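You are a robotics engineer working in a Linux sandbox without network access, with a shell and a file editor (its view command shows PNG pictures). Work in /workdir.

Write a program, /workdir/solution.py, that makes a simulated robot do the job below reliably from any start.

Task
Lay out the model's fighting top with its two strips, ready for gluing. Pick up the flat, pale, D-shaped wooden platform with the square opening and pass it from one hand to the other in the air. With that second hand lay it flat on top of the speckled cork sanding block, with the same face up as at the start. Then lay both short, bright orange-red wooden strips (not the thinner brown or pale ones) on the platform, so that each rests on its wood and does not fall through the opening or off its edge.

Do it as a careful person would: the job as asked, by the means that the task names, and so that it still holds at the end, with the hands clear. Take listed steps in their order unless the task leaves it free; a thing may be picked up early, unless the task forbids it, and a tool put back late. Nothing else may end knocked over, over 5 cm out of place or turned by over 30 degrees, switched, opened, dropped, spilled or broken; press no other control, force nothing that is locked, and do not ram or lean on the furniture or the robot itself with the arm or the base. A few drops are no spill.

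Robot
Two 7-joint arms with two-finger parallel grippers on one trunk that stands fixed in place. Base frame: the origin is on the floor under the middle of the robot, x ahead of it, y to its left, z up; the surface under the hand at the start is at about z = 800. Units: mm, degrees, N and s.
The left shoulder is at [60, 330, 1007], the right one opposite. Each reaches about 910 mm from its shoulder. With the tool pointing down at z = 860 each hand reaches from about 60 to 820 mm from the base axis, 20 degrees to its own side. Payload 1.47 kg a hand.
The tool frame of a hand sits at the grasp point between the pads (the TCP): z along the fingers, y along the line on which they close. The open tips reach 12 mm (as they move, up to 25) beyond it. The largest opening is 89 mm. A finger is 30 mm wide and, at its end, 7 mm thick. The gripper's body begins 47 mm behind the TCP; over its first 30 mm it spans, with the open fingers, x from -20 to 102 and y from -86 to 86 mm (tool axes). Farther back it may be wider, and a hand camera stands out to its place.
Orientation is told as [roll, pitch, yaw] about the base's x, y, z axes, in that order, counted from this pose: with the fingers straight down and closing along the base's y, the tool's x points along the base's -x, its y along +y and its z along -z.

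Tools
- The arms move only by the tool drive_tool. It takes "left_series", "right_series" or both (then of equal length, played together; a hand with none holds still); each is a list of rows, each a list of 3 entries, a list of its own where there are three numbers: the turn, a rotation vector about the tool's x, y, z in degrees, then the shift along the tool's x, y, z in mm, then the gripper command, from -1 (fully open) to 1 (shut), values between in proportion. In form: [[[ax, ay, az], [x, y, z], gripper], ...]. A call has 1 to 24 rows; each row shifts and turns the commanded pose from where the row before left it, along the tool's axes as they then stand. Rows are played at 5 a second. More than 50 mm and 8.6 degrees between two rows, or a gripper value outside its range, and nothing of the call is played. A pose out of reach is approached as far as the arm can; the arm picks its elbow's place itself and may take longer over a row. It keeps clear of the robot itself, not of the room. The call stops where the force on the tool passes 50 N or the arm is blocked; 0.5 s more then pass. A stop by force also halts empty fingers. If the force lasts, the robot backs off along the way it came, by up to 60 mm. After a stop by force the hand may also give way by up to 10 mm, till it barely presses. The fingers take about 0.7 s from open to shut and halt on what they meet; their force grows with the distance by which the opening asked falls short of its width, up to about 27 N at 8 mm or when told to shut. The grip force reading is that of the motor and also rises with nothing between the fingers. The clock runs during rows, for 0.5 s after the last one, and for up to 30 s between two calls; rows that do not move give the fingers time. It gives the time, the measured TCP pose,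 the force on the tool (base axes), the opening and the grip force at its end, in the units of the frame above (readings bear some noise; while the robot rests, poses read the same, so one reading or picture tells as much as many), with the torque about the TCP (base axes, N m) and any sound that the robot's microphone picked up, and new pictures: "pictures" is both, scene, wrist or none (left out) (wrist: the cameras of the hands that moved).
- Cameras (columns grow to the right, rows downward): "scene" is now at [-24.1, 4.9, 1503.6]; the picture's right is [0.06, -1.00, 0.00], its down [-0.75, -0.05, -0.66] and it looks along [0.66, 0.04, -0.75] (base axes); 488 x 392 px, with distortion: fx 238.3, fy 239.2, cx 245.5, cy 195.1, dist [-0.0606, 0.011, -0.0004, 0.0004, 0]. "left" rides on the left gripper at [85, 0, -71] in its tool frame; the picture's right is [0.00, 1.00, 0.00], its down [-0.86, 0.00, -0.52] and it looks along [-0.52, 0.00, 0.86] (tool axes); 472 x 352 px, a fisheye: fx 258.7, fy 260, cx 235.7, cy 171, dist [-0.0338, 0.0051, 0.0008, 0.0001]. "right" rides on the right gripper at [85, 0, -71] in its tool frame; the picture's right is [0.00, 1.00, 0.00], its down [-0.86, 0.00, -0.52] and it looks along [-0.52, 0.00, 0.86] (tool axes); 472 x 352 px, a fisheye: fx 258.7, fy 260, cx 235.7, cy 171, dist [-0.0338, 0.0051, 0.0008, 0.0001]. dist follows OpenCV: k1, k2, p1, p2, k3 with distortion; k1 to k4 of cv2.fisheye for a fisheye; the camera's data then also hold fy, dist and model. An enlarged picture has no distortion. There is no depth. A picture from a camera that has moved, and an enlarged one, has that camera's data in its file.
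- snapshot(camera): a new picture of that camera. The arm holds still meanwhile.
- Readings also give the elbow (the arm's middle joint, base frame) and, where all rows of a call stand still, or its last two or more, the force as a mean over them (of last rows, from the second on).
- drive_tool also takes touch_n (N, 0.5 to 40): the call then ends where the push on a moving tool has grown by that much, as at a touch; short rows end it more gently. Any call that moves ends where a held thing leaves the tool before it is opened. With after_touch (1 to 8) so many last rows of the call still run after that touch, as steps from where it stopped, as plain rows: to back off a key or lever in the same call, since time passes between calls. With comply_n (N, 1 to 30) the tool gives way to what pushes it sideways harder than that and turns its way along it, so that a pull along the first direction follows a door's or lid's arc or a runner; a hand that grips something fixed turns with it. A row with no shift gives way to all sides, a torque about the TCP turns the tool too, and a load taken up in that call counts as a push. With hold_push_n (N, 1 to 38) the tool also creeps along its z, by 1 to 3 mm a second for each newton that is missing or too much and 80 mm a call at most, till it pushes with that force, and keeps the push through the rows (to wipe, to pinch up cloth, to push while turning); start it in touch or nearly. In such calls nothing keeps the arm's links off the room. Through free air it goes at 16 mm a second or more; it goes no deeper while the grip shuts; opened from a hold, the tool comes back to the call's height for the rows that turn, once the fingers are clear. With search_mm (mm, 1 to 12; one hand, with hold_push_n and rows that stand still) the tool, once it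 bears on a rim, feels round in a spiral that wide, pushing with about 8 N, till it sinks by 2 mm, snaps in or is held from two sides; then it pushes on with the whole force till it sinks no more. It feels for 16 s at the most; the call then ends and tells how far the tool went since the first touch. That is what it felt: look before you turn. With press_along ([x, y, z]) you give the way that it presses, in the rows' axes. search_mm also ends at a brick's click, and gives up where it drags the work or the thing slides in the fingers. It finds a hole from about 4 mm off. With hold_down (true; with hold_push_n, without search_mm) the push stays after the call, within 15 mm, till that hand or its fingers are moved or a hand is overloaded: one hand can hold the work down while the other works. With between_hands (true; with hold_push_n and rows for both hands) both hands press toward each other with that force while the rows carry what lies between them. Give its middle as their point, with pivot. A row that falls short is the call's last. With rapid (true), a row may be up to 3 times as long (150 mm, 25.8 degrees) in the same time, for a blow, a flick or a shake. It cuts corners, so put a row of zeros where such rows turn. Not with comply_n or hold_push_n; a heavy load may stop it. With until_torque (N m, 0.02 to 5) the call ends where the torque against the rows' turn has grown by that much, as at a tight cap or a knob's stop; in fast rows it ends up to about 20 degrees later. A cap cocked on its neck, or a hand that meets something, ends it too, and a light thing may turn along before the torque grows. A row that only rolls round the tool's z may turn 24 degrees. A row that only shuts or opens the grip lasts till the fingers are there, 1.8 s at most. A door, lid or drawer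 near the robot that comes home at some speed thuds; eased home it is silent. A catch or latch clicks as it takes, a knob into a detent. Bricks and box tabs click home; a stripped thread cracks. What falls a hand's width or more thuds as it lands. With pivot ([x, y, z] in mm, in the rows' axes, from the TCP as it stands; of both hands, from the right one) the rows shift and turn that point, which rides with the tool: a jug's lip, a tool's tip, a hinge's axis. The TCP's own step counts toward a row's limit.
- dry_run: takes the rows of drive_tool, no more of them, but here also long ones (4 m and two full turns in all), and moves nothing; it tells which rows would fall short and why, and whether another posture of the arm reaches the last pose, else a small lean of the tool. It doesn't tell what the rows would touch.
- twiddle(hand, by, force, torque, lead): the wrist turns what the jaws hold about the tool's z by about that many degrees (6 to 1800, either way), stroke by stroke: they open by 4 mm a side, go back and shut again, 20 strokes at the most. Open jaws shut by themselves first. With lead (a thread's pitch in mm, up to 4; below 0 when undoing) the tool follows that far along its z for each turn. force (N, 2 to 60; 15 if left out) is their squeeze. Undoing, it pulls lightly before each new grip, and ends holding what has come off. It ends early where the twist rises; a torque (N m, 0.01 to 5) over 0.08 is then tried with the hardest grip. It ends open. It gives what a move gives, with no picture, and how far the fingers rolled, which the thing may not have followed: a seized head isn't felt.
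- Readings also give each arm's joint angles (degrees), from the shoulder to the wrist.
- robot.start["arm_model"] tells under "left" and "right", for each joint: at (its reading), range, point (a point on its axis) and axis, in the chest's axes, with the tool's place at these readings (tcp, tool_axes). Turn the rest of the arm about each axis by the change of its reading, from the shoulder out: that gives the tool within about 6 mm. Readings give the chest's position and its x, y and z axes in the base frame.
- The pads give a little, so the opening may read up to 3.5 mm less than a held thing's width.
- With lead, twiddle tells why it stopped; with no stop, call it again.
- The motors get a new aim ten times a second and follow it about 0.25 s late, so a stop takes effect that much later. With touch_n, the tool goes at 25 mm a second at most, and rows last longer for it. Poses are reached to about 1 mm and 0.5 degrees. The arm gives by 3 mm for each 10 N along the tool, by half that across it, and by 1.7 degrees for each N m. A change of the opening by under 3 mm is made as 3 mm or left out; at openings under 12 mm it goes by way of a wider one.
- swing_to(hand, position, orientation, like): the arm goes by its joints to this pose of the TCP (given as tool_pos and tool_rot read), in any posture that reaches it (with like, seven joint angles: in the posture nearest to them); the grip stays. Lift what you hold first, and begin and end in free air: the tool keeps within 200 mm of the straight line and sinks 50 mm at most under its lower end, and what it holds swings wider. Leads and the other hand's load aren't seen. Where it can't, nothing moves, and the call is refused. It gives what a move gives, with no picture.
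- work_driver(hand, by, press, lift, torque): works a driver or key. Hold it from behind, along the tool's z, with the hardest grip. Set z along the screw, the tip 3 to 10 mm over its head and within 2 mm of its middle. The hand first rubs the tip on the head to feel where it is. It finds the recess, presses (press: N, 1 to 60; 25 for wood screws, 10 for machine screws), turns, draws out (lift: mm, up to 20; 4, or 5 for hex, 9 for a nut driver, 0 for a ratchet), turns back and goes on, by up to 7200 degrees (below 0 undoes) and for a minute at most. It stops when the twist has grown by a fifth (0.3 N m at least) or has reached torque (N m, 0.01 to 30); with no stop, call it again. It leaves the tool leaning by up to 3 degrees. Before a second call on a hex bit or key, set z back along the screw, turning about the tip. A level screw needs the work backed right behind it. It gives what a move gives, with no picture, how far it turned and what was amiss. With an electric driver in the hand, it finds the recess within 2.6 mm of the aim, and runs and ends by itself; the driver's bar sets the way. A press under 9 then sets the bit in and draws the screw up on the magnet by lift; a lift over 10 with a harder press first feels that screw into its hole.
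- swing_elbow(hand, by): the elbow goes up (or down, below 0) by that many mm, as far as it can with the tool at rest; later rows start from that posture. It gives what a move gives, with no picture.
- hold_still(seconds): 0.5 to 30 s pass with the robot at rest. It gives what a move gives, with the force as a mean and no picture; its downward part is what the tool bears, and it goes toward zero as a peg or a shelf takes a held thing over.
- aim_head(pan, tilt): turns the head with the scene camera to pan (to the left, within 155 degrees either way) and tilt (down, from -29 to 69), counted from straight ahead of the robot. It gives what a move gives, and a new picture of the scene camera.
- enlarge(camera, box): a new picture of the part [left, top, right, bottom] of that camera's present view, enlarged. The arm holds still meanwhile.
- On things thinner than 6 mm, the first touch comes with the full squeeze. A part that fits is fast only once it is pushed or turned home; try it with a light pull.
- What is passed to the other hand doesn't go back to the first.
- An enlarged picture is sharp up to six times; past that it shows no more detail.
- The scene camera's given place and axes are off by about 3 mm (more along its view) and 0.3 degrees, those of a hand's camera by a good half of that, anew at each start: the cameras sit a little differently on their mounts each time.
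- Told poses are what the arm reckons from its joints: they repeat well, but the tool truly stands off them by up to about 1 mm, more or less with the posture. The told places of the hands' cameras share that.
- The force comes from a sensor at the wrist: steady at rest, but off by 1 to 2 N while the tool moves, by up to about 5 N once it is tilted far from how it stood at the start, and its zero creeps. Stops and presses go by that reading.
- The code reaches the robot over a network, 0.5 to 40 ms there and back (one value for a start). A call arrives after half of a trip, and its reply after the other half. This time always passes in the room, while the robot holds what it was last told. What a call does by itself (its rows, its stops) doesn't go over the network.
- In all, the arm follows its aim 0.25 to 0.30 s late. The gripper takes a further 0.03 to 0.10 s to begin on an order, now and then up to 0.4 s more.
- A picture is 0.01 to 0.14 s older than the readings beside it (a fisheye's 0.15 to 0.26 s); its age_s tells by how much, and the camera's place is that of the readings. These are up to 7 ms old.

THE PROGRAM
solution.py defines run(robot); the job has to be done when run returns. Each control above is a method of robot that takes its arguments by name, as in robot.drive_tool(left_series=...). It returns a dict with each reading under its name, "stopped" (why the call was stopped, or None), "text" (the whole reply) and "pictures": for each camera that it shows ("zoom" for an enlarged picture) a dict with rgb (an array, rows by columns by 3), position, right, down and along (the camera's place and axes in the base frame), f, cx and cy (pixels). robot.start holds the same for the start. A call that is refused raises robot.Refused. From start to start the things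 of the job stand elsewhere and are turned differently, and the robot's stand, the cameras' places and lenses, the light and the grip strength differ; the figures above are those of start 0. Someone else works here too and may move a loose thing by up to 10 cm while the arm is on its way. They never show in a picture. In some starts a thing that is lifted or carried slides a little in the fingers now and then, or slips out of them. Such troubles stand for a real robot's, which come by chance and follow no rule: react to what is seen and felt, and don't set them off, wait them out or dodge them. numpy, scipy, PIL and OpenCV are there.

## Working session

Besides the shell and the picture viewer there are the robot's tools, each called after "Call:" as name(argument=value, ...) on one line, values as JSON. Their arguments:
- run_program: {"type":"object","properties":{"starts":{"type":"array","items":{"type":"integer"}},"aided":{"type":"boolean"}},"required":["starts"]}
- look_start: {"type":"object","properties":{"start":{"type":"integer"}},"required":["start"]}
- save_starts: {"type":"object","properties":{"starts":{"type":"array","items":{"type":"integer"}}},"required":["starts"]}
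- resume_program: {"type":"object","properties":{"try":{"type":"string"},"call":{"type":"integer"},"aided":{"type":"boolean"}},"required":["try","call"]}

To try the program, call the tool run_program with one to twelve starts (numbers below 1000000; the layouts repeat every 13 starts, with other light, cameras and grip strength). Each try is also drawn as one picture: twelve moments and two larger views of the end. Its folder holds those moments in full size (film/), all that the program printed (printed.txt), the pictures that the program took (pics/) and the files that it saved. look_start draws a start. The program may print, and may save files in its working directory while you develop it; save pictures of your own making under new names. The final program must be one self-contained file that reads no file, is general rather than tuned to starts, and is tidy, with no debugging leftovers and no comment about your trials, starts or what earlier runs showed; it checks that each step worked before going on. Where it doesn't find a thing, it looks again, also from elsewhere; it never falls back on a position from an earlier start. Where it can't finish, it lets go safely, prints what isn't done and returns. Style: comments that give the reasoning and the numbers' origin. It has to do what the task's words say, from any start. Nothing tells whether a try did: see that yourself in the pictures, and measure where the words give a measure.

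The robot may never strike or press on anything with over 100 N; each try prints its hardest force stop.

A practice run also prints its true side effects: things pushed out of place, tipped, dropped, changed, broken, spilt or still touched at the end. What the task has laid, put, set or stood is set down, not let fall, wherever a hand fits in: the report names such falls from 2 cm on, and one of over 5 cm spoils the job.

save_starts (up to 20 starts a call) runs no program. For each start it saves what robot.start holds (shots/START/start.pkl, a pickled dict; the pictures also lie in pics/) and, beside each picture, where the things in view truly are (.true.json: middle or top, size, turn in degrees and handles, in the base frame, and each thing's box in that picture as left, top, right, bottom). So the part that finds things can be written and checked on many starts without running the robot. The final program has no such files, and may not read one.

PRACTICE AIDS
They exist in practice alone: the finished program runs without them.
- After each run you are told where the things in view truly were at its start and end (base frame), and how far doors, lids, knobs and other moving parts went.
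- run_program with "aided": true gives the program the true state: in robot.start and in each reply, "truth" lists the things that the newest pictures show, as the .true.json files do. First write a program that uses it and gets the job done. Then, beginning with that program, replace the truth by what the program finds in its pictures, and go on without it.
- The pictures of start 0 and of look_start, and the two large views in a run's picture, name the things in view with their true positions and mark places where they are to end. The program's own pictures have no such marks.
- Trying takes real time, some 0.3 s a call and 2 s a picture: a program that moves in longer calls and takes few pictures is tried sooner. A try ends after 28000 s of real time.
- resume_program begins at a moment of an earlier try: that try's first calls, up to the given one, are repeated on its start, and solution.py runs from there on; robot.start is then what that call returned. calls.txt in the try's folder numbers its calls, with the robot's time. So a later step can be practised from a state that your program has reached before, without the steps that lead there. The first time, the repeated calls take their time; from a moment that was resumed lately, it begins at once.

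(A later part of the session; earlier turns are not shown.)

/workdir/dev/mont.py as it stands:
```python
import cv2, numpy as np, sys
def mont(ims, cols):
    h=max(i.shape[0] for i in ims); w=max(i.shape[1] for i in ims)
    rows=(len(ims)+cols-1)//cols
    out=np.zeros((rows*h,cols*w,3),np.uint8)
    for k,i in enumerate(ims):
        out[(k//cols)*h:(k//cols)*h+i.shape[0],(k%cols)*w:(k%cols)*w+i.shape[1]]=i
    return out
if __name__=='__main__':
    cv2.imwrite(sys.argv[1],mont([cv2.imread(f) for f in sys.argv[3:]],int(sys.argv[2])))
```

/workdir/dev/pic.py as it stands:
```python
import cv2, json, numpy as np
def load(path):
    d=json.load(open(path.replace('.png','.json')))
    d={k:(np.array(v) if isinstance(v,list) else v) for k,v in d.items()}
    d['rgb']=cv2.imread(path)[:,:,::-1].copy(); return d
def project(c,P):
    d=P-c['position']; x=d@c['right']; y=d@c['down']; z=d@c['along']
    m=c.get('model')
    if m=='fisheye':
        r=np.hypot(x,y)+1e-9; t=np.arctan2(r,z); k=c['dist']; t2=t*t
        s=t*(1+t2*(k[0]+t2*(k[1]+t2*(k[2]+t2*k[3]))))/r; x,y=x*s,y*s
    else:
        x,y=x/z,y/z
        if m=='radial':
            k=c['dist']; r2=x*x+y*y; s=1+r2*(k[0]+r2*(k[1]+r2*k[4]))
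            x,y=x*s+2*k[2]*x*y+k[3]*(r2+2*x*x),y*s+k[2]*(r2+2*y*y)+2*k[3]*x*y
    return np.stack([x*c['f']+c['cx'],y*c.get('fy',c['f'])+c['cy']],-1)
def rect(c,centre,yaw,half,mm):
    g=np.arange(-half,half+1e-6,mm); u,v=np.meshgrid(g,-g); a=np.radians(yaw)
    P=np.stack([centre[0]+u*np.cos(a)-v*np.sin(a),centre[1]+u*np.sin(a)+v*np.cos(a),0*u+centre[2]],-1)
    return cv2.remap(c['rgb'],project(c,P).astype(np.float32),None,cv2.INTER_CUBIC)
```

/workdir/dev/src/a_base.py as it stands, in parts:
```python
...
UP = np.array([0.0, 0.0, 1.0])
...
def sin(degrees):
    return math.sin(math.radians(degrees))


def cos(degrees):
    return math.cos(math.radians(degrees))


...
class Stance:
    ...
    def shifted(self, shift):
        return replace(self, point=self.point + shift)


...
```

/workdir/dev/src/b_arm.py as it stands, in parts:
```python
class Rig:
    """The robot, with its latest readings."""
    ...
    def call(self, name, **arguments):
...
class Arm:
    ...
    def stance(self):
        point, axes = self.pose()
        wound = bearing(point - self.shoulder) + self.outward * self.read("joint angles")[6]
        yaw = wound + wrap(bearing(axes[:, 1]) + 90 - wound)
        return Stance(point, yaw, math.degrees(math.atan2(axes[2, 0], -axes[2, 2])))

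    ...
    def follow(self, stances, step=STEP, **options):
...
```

View /workdir/runs/012_start2/film.png

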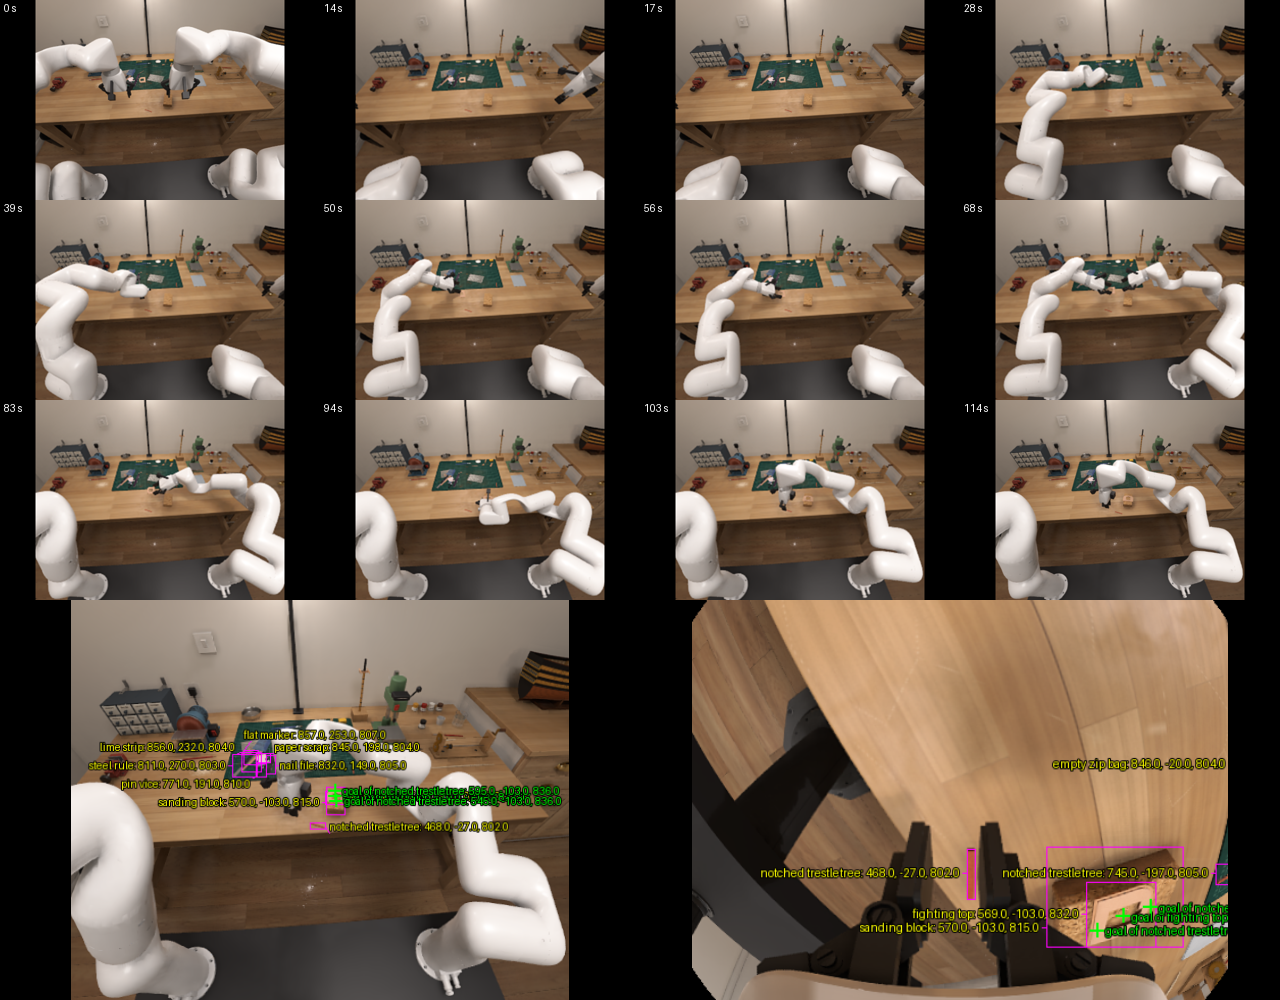

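```bash
cd /workdir; cut -c1-200 runs/012_start2/printed.txt | head -130; ls runs/012_start2/pics | grep png | tr '\n' ' '
```

```text
2 t5 l 24 p [ 345.7  447.6 1073.8] r [ -0.  14. 152.] q [ 12 -48 -28 136 -12  77 -35] ez 1237 w 88.7 F [0.  0.  0.2] 
3 t9 l 13 p [ 307.8  577.6 1090.1] r [   0.   20. -135.] q [-18 -44 -18 137 -18  65  15] ez 1252 w 88.7 F [0.3 0.2 0.2] 
5 t14 r 24 p [ 328.2 -429.8 1088.8] r [   0.   14. -152.] q [  4 -49 -21 136  -7  80 -37] ez 1234 w 88.7 F [ 0.3 -0.2 -0.1] 
6 t17 r 13 p [ 307.6 -577.6 1090.4] r [  0.  20. 135.] q [-24 -43 -14 138 -13  64  11] ez 1254 w 88.7 F [ 0.2 -0.1 -0.2] 
7 snapshot {'camera': 'scene'}
8 enlarge {'camera': 'scene', 'box': [168, 178, 297, 290]}
9 enlarge {'camera': 'scene', 'box': [178, 132, 281, 202]}
10 enlarge {'camera': 'scene', 'box': [75, 182, 205, 297]}
11 enlarge {'camera': 'scene', 'box': [253, 129, 352, 197]}
12 enlarge {'camera': 'scene', 'box': [261, 174, 387, 281]}
13 enlarge {'camera': 'scene', 'box': [103, 135, 208, 207]}
14 snapshot {'camera': 'left'}
15 snapshot {'camera': 'right'}
>> pass_platform
>> pick ('platform', array([831. ,  97. , 806.5]), -86.0) 
>> approach 
17 t23 l 22 p [825.6  96.7 883.9] r [  -0.   45. -176.] q [ 11  51  11  70 -59  25  66] ez 1150 w 88.7 F [0.4 0.2 0.2] 
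<< approach ('left', Grip(kind='platform', turn=90, lean=45, offset=array([-12.9,   0. ,  19.7]), width=56.6, opening=66, ask=52, cost=2.5))
18 snapshot {'camera': 'left'}
19 enlarge {'camera': 'left', 'box': [161, 165, 310, 313]}
  measure platform [831.   97.  806.5] -86.0
20 t24 l 5 p [826.   97.4 859. ] r [   0.   45. -176.] q [ 11  53   9  70 -61  23  69] ez 1139 w 66.0 F [0.4 0.  0. ] 
>> lower Stance(point=array([826.2,  96.7, 828.1]), yaw=4.0, lean=45)
21 t26 l 5 p [826.7  96.  834.2] r [  -0.   45. -176.] q [ 12  56   7  68 -61  22  70] ez 1125 w 66.0 F [ 0.4 -0.1  0. ] 
22 t28 l 11 p [826.9  97.  827. ] r [   0.   45. -176.] q [ 13  57   6  68 -62  21  72] ez 1122 w 66.0 F [ 0.4 -0.4  0.4] TOUCH
23 t29 l 2 p [826.9  97.  827. ] r [   0.   45. -176.] q [ 13  57   6  68 -62  21  72] ez 1122 w 66.0 F [ 0.2 -0.1  0.5] 
<< lower -1.0983867304031492
24 t30 l 3 p [826.   96.5 828.6] r [   0.   45. -176.] q [ 13  56   6  69 -63  20  73] ez 1124 w 66.0 F [ 0.1 -0.3  0.1] 
25 t32 l 1 p [826.   96.5 828.6] r [   0.   45. -176.] q [ 13  56   6  69 -63  20  73] ez 1124 w 56.4 F [ 0.1 -0.3  0.1] 
26 t33 l 5 p [826.4  97.  883.6] r [   0.   45. -176.] q [ 11  51   9  71 -59  24  66] ez 1150 w 56.4 F [ 0.4 -0.1 -0.1] 
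>> fetch left
>> approach 
28 t36 l 9 p [654.7  99.3 882.1] r [  -0.   45. -171.] q [ 23  23   0 112 -78  22 101] ez 1256 w 56.4 F [ 0.2 -0.3 -0.2] 
<< approach ('left', (array([660., 100., 800.]), np.float64(279.0181811844856)))
>> set_down left [660. 100. 803.] 279.0181811844856 66
29 t38 l 5 p [655.9  99.7 850.4] r [  -0.   45. -171.] q [ 22  27   0 110 -85  22 109] ez 1244 w 56.4 F [ 0.  -0.1  0. ] 
>> lower Stance(point=array([655.2,  99.2, 826. ]), yaw=np.float64(369.0181811844856), lean=45)
30 t39 l 4 p [655.4  98.9 835. ] r [  -0.   45. -171.] q [ 23  28   0 110 -88  22 112] ez 1238 w 56.4 F [0.5 0.1 0.1] 
31 t42 l 15 p [654.9  99.1 825.7] r [   0.   45. -171.] q [ 23  30   0 109 -90  21 114] ez 1235 w 56.4 F [0.5 0.  0.7] TOUCH
32 t43 l 2 p [654.9  99.1 825.7] r [   0.   45. -171.] q [ 23  30   0 109 -90  21 114] ez 1234 w 56.4 F [ 0.3 -0.1  0.3] 
<< lower -0.3233144336618352
33 t44 l 1 p [654.9  99.  825.7] r [   0.   45. -171.] q [ 23  30   0 109 -90  21 114] ez 1234 w 65.6 F [0.2 0.1 0.2] 
34 t45 l 5 p [654.5  99.  880.5] r [   0.   45. -171.] q [ 21  23   1 112 -80  23 102] ez 1256 w 65.6 F [ 0.4 -0.1  0. ] 
35 t46 l 1 p [654.5  98.9 880.5] r [   0.   45. -171.] q [ 21  23   1 112 -80  23 102] ez 1256 w 88.7 F [ 0.4 -0.3  0.1] 
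>> pass_platform
>> pick ('platform', array([660., 100., 803.]), np.float64(279.0)) 
>> approach 
37 t50 l 17 p [657.8 113.7 877.6] r [ 0. 58. 99.] q [ -11   73   32   41 -150  -63   83] ez 1050 w 88.7 F [ 0.  -0.1  0.3] 
<< approach ('left', Grip(kind='platform', turn=0, lean=58.0, offset=array([-8.7,  0. , 22.1]), width=73.7, opening=84, ask=69, cost=0.0))
38 snapshot {'camera': 'left'}
39 enlarge {'camera': 'left', 'box': [162, 181, 311, 326]}
  measure platform [659.  100.  803.5] -81.0
40 t52 l 5 p [656.6 114.  853.1] r [-0. 58. 99.] q [ -12   74   32   43 -150  -61   80] ez 1042 w 83.6 F [ 0.  -0.2  0.3] 
>> lower Stance(point=array([656.8, 113.9, 820.8]), yaw=-81.0, lean=58.0)
41 t54 l 5 p [657.  113.7 826.4] r [-0. 58. 99.] q [ -12   77   32   44 -149  -60   77] ez 1026 w 83.6 F [ 0.2 -0.1  0. ] 
42 t56 l 10 p [657.3 114.2 820.2] r [ 1. 58. 99.] q [ -11   79   31   39 -149  -62   78] ez 1016 w 84.0 F [0.4 0.1 0.8] TOUCH
43 t57 l 2 p [657.2 114.1 820.3] r [ 1. 58. 99.] q [ -10   79   31   39 -149  -62   78] ez 1015 w 83.6 F [-0.1 -0.2  0.8] 
<< lower -0.4985669208813306
44 t58 l 3 p [657.2 113.9 822.4] r [-0. 58. 99.] q [ -12   77   32   43 -149  -59   77] ez 1027 w 83.6 F [0.  0.  0.3] 
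45 t59 l 1 p [657.2 114.  822.5] r [-0. 58. 99.] q [ -12   77   32   43 -149  -59   77] ez 1027 w 73.1 F [-0.1  0.1  0.4] 
46 t61 l 5 p [656.8 114.5 877.7] r [ 0. 58. 99.] q [ -11   71   30   44 -147  -63   81] ez 1055 w 73.1 F [ 0.1 -0.1  0.2] 
>> approach 
48 t63 l 7 p [620.2  33.8 893.1] r [-0. 58. 90.] q [  -2   70   28   42 -145  -65   82] ez 1060 w 73.1 F [ 0.1 -0.1 -0.1] 
<< approach ('left', (array([620.,  20., 875.]), -90))
50 t68 r 23 p [620.7 -75.3 922.4] r [  0.  60. -90.] q [ 131  -61 -105  106    3   37  -86] ez 1134 w 84.7 F [0.1 0.  0.5] 
51 snapshot {'camera': 'left'}
52 enlarge {'camera': 'left', 'box': [140, 149, 328, 332]}
  hold [-8.7  0.  22.1] [-8.7 -0.5 22.9] 0 0.3235639968826831
53 t69 l 3 p [619.8  33.7 894.6] r [ 0. 58. 90.] q [  -1   71   27   39 -145  -67   83] ez 1053 w 73.1 F [-0.1  0.2  0. ] 
54 t71 r 4 p [619.4 -47.9 906.5] r [ -0.  60. -90.] q [ 136  -62 -107  105    2   35  -86] ez 1127 w 84.7 F [ 0.  -0.4  0.5] 
55 t73 r 10 p [620.8 -14.2 887.2] r [  0.  60. -90.] q [ 141  -65 -109  104    1   30  -85] ez 1114 w 84.7 F [-0.1 -0.3  0.3] 
56 t75 r 1 p [620.1 -14.5 887.2] r [  0.  60. -90.] q [ 141  -65 -109  104    1   30  -85] ez 1114 w 74.1 F [-0.8 -0.9  0.7] 
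57 t76 l 1 p [620.1  34.  894.9] r [ 0. 58. 90.] q [  -1   71   27   39 -145  -67   83] ez 1053 w 88.7 F [0.  0.1 0.1] 
58 t78 l 7 p [620.4  93.  931.7] r [-0. 58. 90.] q [  -9   67   32   43 -150  -71   83] ez 1080 w 88.7 F [0.2 0.2 0.4] 
60 t83 l 23 p [ 308.5  578.4 1090.6] r [   0.   20. -135.] q [-117  -24   49  109 -152  -69  151] ez 1287 w 88.7 F [0.4 0.2 0.2] 
>> lay_platform
>> approach 
62 t88 r 18 p [458.1 -82.9 889.7] r [  0.  60. 170.] q [ 144  -83  -84  151 -135  118  112] ez 1045 w 74.1 F [ 0.3 -0.3 -0.6] 
<< approach ('right', 180.0)
63 snapshot {'camera': 'right'}
64 enlarge {'camera': 'right', 'box': [139, 70, 322, 222]}
  measure block [ 570. -103.  830.] -10.0
65 snapshot {'camera': 'right'}
66 enlarge {'camera': 'right', 'box': [139, 121, 324, 294]}
  hold [ 6.7  0.  35.2] [ 6.   0.1 35.1] 0 -179.24745399145476
>> set_down right [ 570. -103.  833.] 170.0 86
67 t90 r 8 p [536.7 -96.9 869.9] r [ -0.  60. 170.] q [ 138  -82  -90  142 -142  104  106] ez 1043 w 74.1 F [ 0.5 -0.3 -0.8] 
>> lower Stance(point=array([536.7, -97.1, 844.9]), yaw=350.0, lean=60)
68 t92 r 4 p [536.3 -96.9 853. ] r [ -0.  60. 170.] q [ 138  -83  -93  142 -144  104  107] ez 1036 w 74.1 F [ 0.6 -0.2 -0.3] 
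69 t94 r 15 p [536.6 -97.1 845.6] r [ -0.  60. 170.] q [ 139  -83  -94  142 -146  103  108] ez 1038 w 74.1 F [ 0.3 -0.3  0. ] TOUCH
70 t95 r 2 p [536.6 -97.1 845.6] r [ -0.  60. 170.] q [ 139  -83  -94  142 -146  103  108] ez 1037 w 74.1 F [ 0.3 -0.5 -0.1] 
<< lower 0.7458175820007682
71 t96 r 1 p [536.6 -97.  845.6] r [ -0.  60. 170.] q [ 139  -83  -94  142 -146  103  108] ez 1037 w 86.4 F [ 0.4 -0.4 -0.3] 
72 t98 r 5 p [536.3 -97.1 900.7] r [  1.  60. 171.] q [ 138  -82  -85  142 -139  106  103] ez 1049 w 86.4 F [ 0.7 -0.5 -0.3] 
73 t99 r 1 p [536.3 -97.1 900.7] r [  1.  60. 171.] q [ 138  -82  -85  142 -139  106  103] ez 1049 w 88.7 F [ 0.7 -0.5 -0.1] 
74 snapshot {'camera': 'right'}
75 enlarge {'camera': 'right', 'box': [158, 161, 307, 304]}
  measure platform [ 569.  -103.   833.5] 170.0
>> lay_strip ('strip', array([491. ,  46. , 803.5]), -115.0) 1
>> pick ('strip', array([491. ,  46. , 803.5]), -115.0) 
>> approach 
77 t103 r 17 p [491.4  45.6 881.1] r [  -0.   -0. -115.] q [166 -83 -78  93 -82 101  16] ez 1051 w 88.7 F [ 0.4  0.  -0.3] 
<< approach ('right', Grip(kind='strip', turn=180, lean=0, offset=array([ 0. ,  0. , 21.9]), width=5, opening=20, ask=0, cost=0.0))
78 snapshot {'camera': 'right'}
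79 enlarge {'camera': 'right', 'box': [155, 87, 313, 223]}
  measure strip [491.   46.  803.5] -115.0
80 t104 r 5 p [491.   46.4 855.7] r [   0.    0. -115.] q [166 -86 -79  95 -85 100  16] ez 1036 w 19.7 F [ 0.2 -0.2  0.3] 
>> lower Stance(point=array([491. ,  46. , 825.8]), yaw=65.0, lean=0)
81 t106 r 5 p [491.3  46.3 831. ] r [   0.    0. -115.] q [165 -87 -81  96 -86  97  17] ez 1027 w 19.7 F [ 0.2 -0.2  0.2] 
82 t108 r 10 p [491.2  46.7 825.5] r [   0.    0. -115.] q [165 -87 -82  96 -87  97  17] ez 1024 w 19.7 F [ 0.1 -0.3  0.4] TOUCH
83 t109 r 2 p [491.3  46.7 825.5] r [   0.    0. -115.] q [165 -87 -82  96 -87  97  17] ez 1024 w 19.7 F [ 0.3 -0.2  0.3] 
<< lower -0.29090833947009287
84 t111 r 3 p [491.3  45.6 825.3] r [   0.    0. -115.] q [165 -87 -82  96 -87  97  17] ez 1024 w 19.7 F [0.4 0.  0.2] 
85 t112 r 1 p [491.4  45.6 825.3] r [   0.    0. -115.] q [165 -87 -82  96 -86  97  16] ez 1024 w 0.0 F [ 0.4 -0.1  0.4] 
86 t112 r 1 p [491.3  45.6 825.3] r [   0.    0. -115.] q [165 -87 -82  96 -86  97  16] ez 1024 w 20.1 F [ 0.3 -0.1  0.2] 
87 t114 r 5 p [490.5  45.3 880.5] r [   0.    0. -115.] q [165 -82 -78  94 -82 100  16] ez 1053 w 20.1 F [ 0.3 -0.3  0. ] 
Traceback (most recent call last):
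  File "solution.py", line 582, in run
    Job(robot).do()
    ~~~~~~~~~~~~~^^
  File "solution.py", line 576, in do
    self.lay_strip(strip, side)
    ~~~~~~~~~~~~~~^^^^^^^^^^^^^
  File "solution.py", line 601, in g
    r=f(self,*a,**k)
  File "solution.py", line 553, in lay_strip
000_left.png 000_right.png 000_scene.png 009_scene.png 010_zoom.png 011_zoom.png 012_zoom.png 013_zoom.png 014_zoom.png 015_zoom.png 016_left.png 017_right.png 021_left.png 022_zoom.png 046_left.png 047_zoom.png 062_left.png 063_zoom.png 077_right.png 078_zoom.png 079_right.png 080_zoom.png 089_right.png 090_zoom.png 094_right.png 095_zoom.png 
```

```bash
cd /workdir/dev/src; cat > /tmp/e.py <<'E'

def run(robot):
    rig=Rig(robot); arm=Arm(rig,'right')
    def T():
        r=rig.call('snapshot',camera='right'); print('   ',[(t['centre'],t['yaw']) for t in r['truth'] if 'trestle' in t['name']])
    T()
    rig.call('hold_still',seconds=3); T()
    s=arm.stance()
    for k in range(1,6):
        arm.follow([s.shifted(-UP*10*k)]); T()
E
cat a_base.py b_arm.py c_truth.py d_job.py z_debug.py /tmp/e.py > ../../solution.py
```

```text
(no output)
```

Call:
resume_program(try="runs/012_start2", call=79, aided=true)

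```text
start 2: the program ran to its end; ended at 113 s after 13 calls; force stops 0; side effects: none; picture: runs/013_start2/film.png
truly, at the start (base frame, mm): fighting top middle [831.0, 97.0, 805.0], turned -86.0 degrees; sanding block middle [570.0, -103.0, 815.0], turned -10.0 degrees; notched trestletree middle [745.0, -197.0, 805.0], turned -6.0 degrees; notched trestletree middle [491.0, 46.0, 802.0], turned -115.0 degrees; pin vice middle [771.0, 191.0, 810.0], turned -22.0 degrees; glue tube middle [798.0, 206.0, 807.0], turned -141.0 degrees
truly, at the end (base frame, mm): fighting top middle [569.0, -103.0, 832.0], turned 170.0 degrees; sanding block middle [570.0, -103.0, 815.0], turned -10.0 degrees; notched trestletree middle [745.0, -197.0, 805.0], turned -6.0 degrees; notched trestletree middle [468.0, -28.0, 802.0], turned -113.0 degrees; walnut batten middle [791.0, 37.0, 804.0], turned -129.0 degrees; pin vice middle [771.0, 191.0, 810.0], turned -22.0 degrees; glue tube middle [798.0, 206.0, 807.0], turned -141.0 degrees; nail file middle [832.0, 149.0, 805.0], turned -12.0 degrees; empty zip bag middle [846.0, -20.0, 804.0], its own corners [[824.0, 56.0, 804.0], [779.0, -71.0, 804.0], [866.0, -102.0, 804.0], [911.0, 24.0, 804.0]], 100% lying open; paper scrap middle [845.0, 198.0, 804.0], its own corners [[820.0, 210.0, 803.0], [824.0, 162.0, 803.0], [884.0, 188.0, 804.0], [865.0, 219.0, 806.0]], 100% lying open; marker cap middle [805.0, 276.0, 807.0], turned 156.0 degrees; steel rule middle [811.0, 270.0, 803.0], turned 151.0 degrees; lime strip middle [856.0, 232.0, 804.0], turned 151.0 degrees; narrow lime strip middle [874.0, 215.0, 804.0], turned 151.0 degrees; flat marker middle [857.0, 253.0, 807.0], turned 156.0 degrees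; cutting mat middle [935.0, 50.0, 801.0], turned -90.0 degrees
1 snapshot {'camera': 'right'}
    [([745.0, -197.0, 805.0], -6.0), ([491.0, 46.0, 802.0], -115.0)]
2 hold_still {'seconds': 3} None
3 snapshot {'camera': 'right'}
    [([745.0, -197.0, 805.0], -6.0), ([491.0, 46.0, 802.0], -115.0)]
4 t108 r 3 p [491.8  46.2 871.2] r [   0.    0. -115.] q [166 -85 -78  94 -84 101  16] ez 1043 w 88.7 F [ 0.3 -0.3 -0.1] 
5 snapshot {'camera': 'right'}
    [([745.0, -197.0, 805.0], -6.0), ([491.0, 46.0, 802.0], -115.0)]
6 t109 r 3 p [490.7  45.7 860.9] r [   0.    0. -115.] q [165 -85 -79  95 -84 100  16] ez 1039 w 88.7 F [ 0.2 -0.1  0. ] 
7 snapshot {'camera': 'right'}
    [([745.0, -197.0, 805.0], -6.0), ([468.0, -28.0, 802.0], -113.0)]
8 t110 r 3 p [492.1  45.9 850.9] r [  -0.   -0. -115.] q [165 -86 -80  94 -85  99  16] ez 1034 w 88.7 F [ 0.1 -0.3  0. ] 
9 snapshot {'camera': 'right'}
    [([745.0, -197.0, 805.0], -6.0), ([468.0, -28.0, 802.0], -113.0)]
10 t111 r 3 p [492.5  46.1 840.8] r [  -0.   -0. -115.] q [165 -87 -81  95 -85  98  16] ez 1031 w 88.7 F [ 0.2 -0.2  0.2] 
11 snapshot {'camera': 'right'}
    [([745.0, -197.0, 805.0], -6.0), ([468.0, -28.0, 802.0], -113.0)]
12 t112 r 3 p [490.8  45.4 830.9] r [   0.   -0. -116.] q [165 -87 -82  96 -86  98  17] ez 1029 w 88.7 F [ 0.5 -0.1  0.1] 
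13 snapshot {'camera': 'right'}
    [([745.0, -197.0, 805.0], -6.0), ([468.0, -28.0, 802.0], -113.0)]
```

```bash
cd /workdir; python3 dev/mont.py /tmp/m.png 4 runs/012_start2/pics/{009_scene,010_zoom,011_zoom,013_zoom,021_left,022_zoom,062_left,063_zoom,077_right,078_zoom,079_right,080_zoom}.png; ls runs/012_start10/pics | grep png | tr '\n' ' '; cat runs/012_start2/pics/063_zoom.json; cat runs/012_start2/pics/062_left.json; ls runs/012_start2/pics | head -20
```

```text
000_left.png 000_right.png 000_scene.png 009_scene.png 010_zoom.png 011_zoom.png 012_zoom.png 013_zoom.png 014_zoom.png 015_zoom.png 016_left.png 017_right.png 021_left.png 022_zoom.png 037_left.png 038_zoom.png 051_right.png 052_zoom.png 053_right.png 054_zoom.png 064_right.png 065_zoom.png 071_left.png 072_zoom.png 084_left.png 085_zoom.png 095_left.png 096_zoom.png 102_right.png 103_zoom.png 115_right.png 116_zoom.png 126_right.png 127_zoom.png {"position": [619.3, 48.0, 1002.2], "right": [-1.0, -0.005, -0.005], "down": [-0.0022, 0.8929, -0.4501], "along": [0.0067, -0.4501, -0.8929], "f": 520.8, "cx": 240.6, "cy": 57.5, "age_s": 0.229}{"position": [619.3, 48.0, 1002.2], "right": [-1.0, -0.005, -0.0051], "down": [-0.0022, 0.8929, -0.4501], "along": [0.0067, -0.4501, -0.8929], "f": 258.7, "cx": 235.7, "cy": 171.0, "fy": 260.0, "dist": [-0.0338, 0.0051, 0.0008, 0.0001], "model": "fisheye", "age_s": 0.213}000_left.json
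000_left.png
000_right.json
000_right.png
000_scene.json
000_scene.png
009_scene.json
009_scene.png
010_zoom.json
010_zoom.png
011_zoom.json
011_zoom.png
012_zoom.json
012_zoom.png
013_zoom.json
013_zoom.png
014_zoom.json
014_zoom.png
015_zoom.json
015_zoom.png
```

View /tmp/m.png

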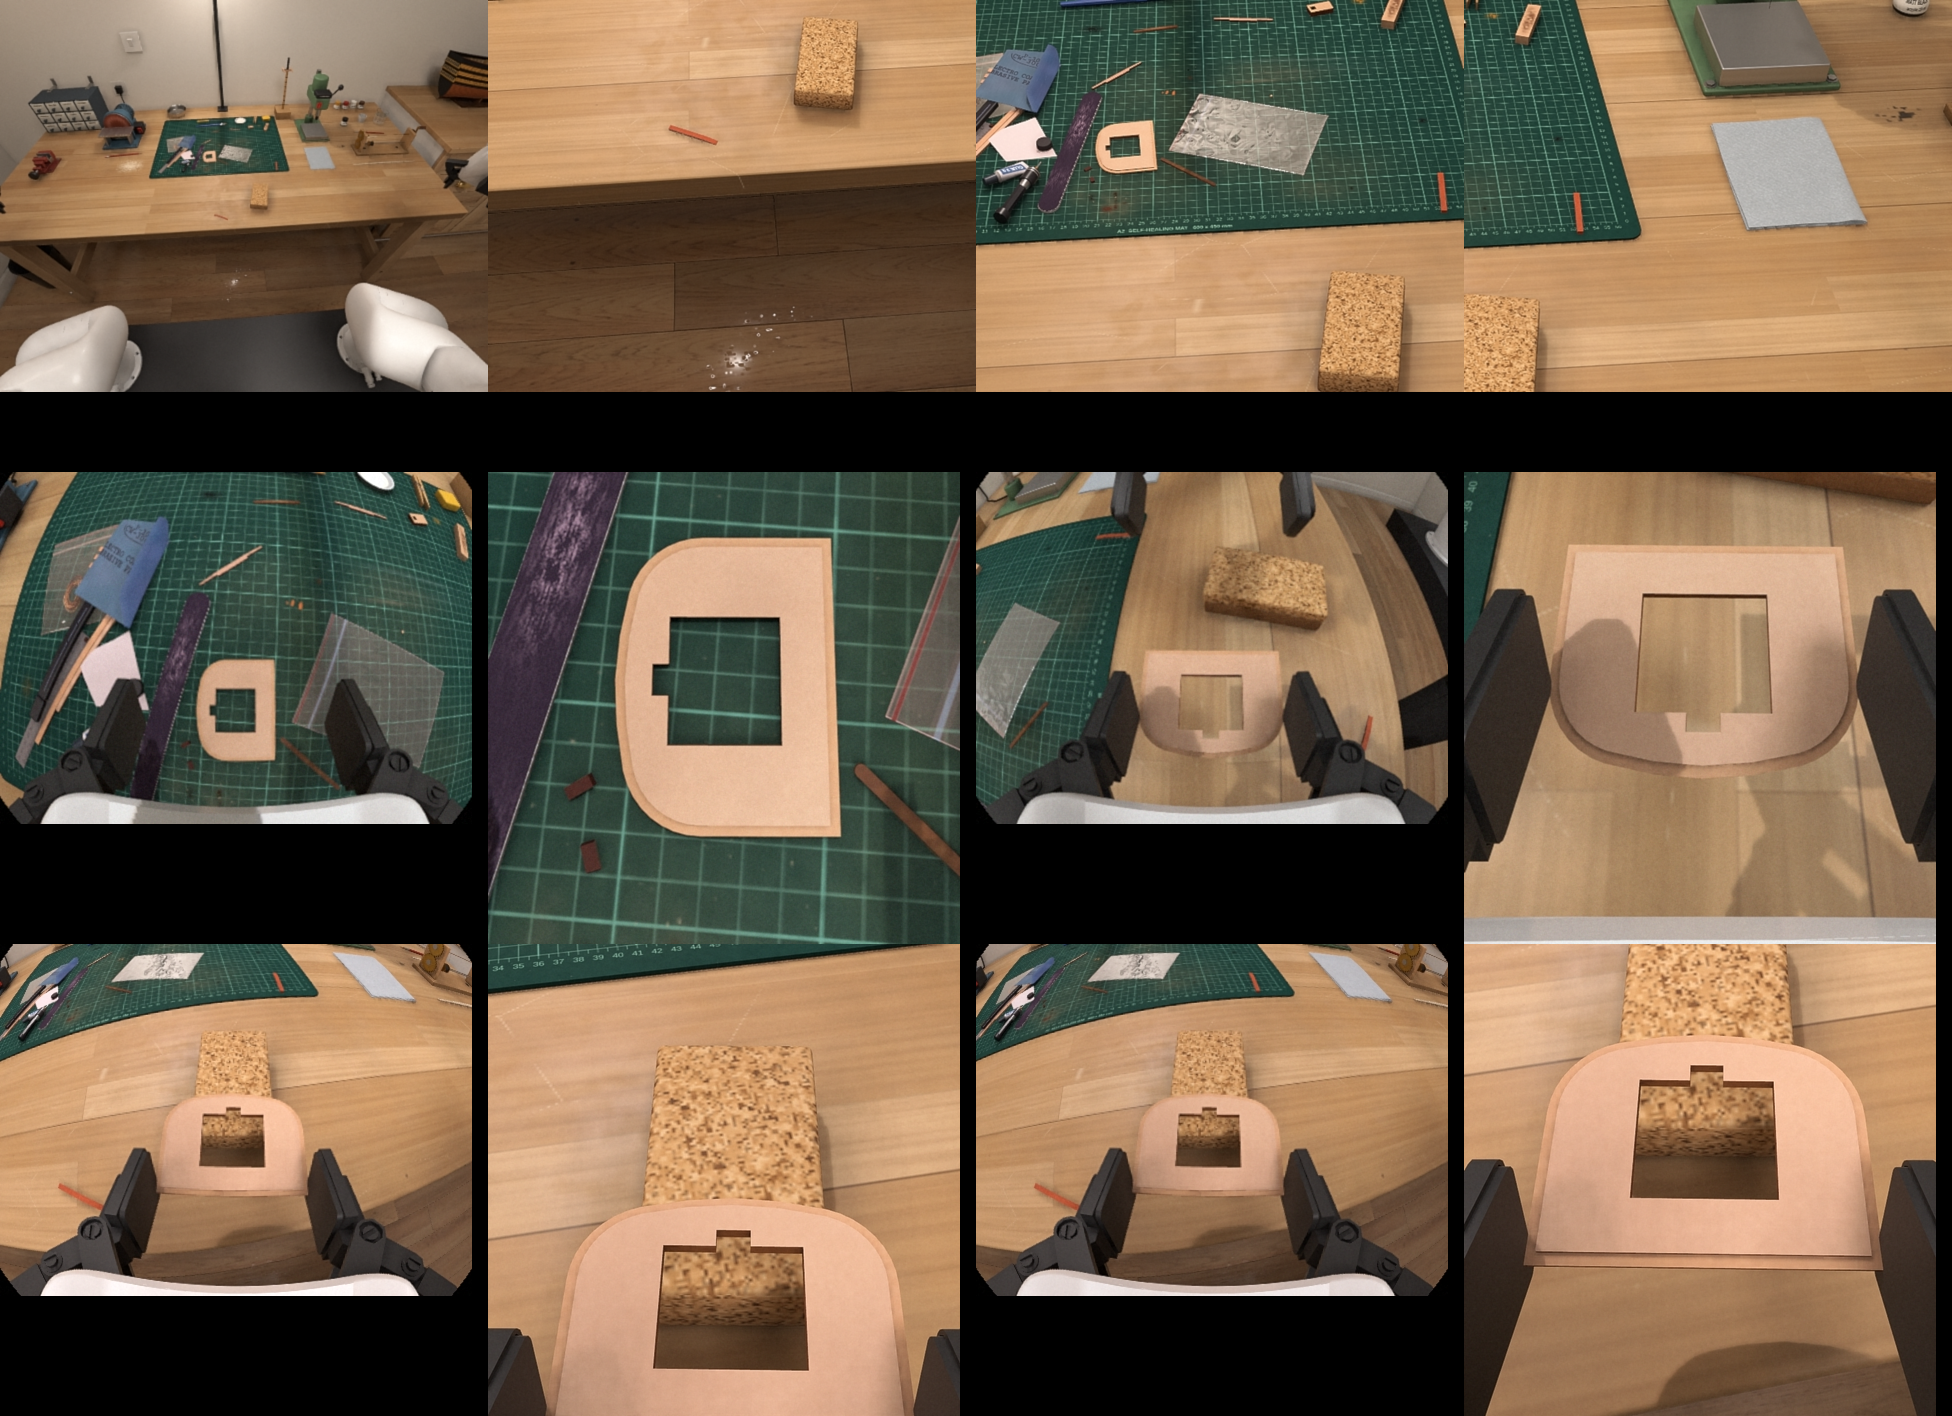

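```bash
cd /workdir; python3 dev/mont.py /tmp/m.png 4 runs/012_start10/pics/{037_left,038_zoom,051_right,052_zoom,071_left,072_zoom,084_left,085_zoom,115_right,116_zoom,126_right,127_zoom}.png
cat > /tmp/c.py <<'E'
import sys; sys.path.insert(0,'dev')
from pic import *
out={k:[] for k in ('strip','bench','plat','cork','mat')}
def col(c,P):
    px=project(c,np.array(P)); 
    if (px<2).any() or (px[...,0]>465).any() or (px[...,1]>320).any(): return None
    return np.median(cv2.remap(c['rgb'],px[None].astype(np.float32),None,cv2.INTER_LINEAR)[0],0)
for s in range(53):
    for cam in ('left','right','scene'):
        f=f'shots/{s}/pics/000_{cam}.png'; c=load(f)
        d=json.load(open(f.replace('.png','.true.json')))
        L=d if isinstance(d,list) else d['things']
        for t in L:
            if 'centre' not in t or 'yaw' not in t: continue
            p=np.array(t['centre']); a=np.radians(t['yaw']); u=np.array([np.cos(a),np.sin(a),0]); v=np.array([-u[1],u[0],0])
            if t['name']=='sanding block':
                x=col(c,[p+[0,0,15]+i*u+j*v for i in range(-40,41,10) for j in (-15,0,15)])
                if x is not None and x.max()>70 and x[0]>1.1*x[1]: out['cork'].append(x)
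                x=col(c,[p+[0,0,-15]+i*u+j*v for i in range(-80,81,20) for j in (-90,90)])
                if x is not None and x.max()>70 and x[0]>1.1*x[1]: out['bench'].append(x)
            if t['name']=='fighting top' and cam!='scene':
                x=col(c,[p+i*u+j*v for i in range(-10,20,5) for j in (-25,25)])
                if x is not None and x.max()>120 and x[0]>1.1*x[1]: out['plat'].append(x)
                x=col(c,[p+i*u+j*v for i in range(-10,20,5) for j in (-65,65)])
                if x is not None and x[0]<.9*x[1]: out['mat'].append(x)
            if t['name']=='notched trestletree' and cam!='scene' and np.linalg.norm(p-c['position'])<420:
                xs=[col(c,[p+i*u+j*v for i in range(-15,16,5)]) for j in range(-5,6)]
                xs=[x for x in xs if x is not None]
                if xs: out['strip'].append(max(xs,key=lambda x:x[0]/(x[1]+1)))
np.set_printoptions(precision=2,suppress=True)
for k,v in out.items():
    if not v: continue
    v=np.array(v)+1.; q=[0,5,50,95,100]
    print(k,len(v),'G',np.percentile(v[:,1],q),'R/G',np.percentile(np.log(v[:,0]/v[:,1]),q),'B/G',np.percentile(np.log(v[:,2]/v[:,1]),q))
E
python3 /tmp/c.py
```

```text
strip 45 G [ 67.   76.2  88.  107.6 120. ] R/G [0.5  0.59 0.66 0.73 0.76] B/G [-0.53 -0.52 -0.44 -0.38 -0.38]
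bench 144 G [ 70.   112.22 142.5  170.93 203.5 ] R/G [0.16 0.21 0.26 0.32 0.39] B/G [-0.46 -0.41 -0.35 -0.3  -0.14]
plat 62 G [124.5  155.03 196.25 219.88 232.5 ] R/G [0.1  0.11 0.18 0.24 0.38] B/G [-0.31 -0.24 -0.2  -0.17 -0.16]
cork 152 G [106.   116.55 146.   173.45 205.  ] R/G [0.2  0.25 0.3  0.34 0.42] B/G [-0.54 -0.48 -0.44 -0.4  -0.37]
mat 67 G [ 45.5   53.45  84.5   99.2  114.  ] R/G [-0.54 -0.34 -0.26 -0.12 -0.1 ] B/G [-0.3  -0.24 -0.19 -0.15 -0.11]
```

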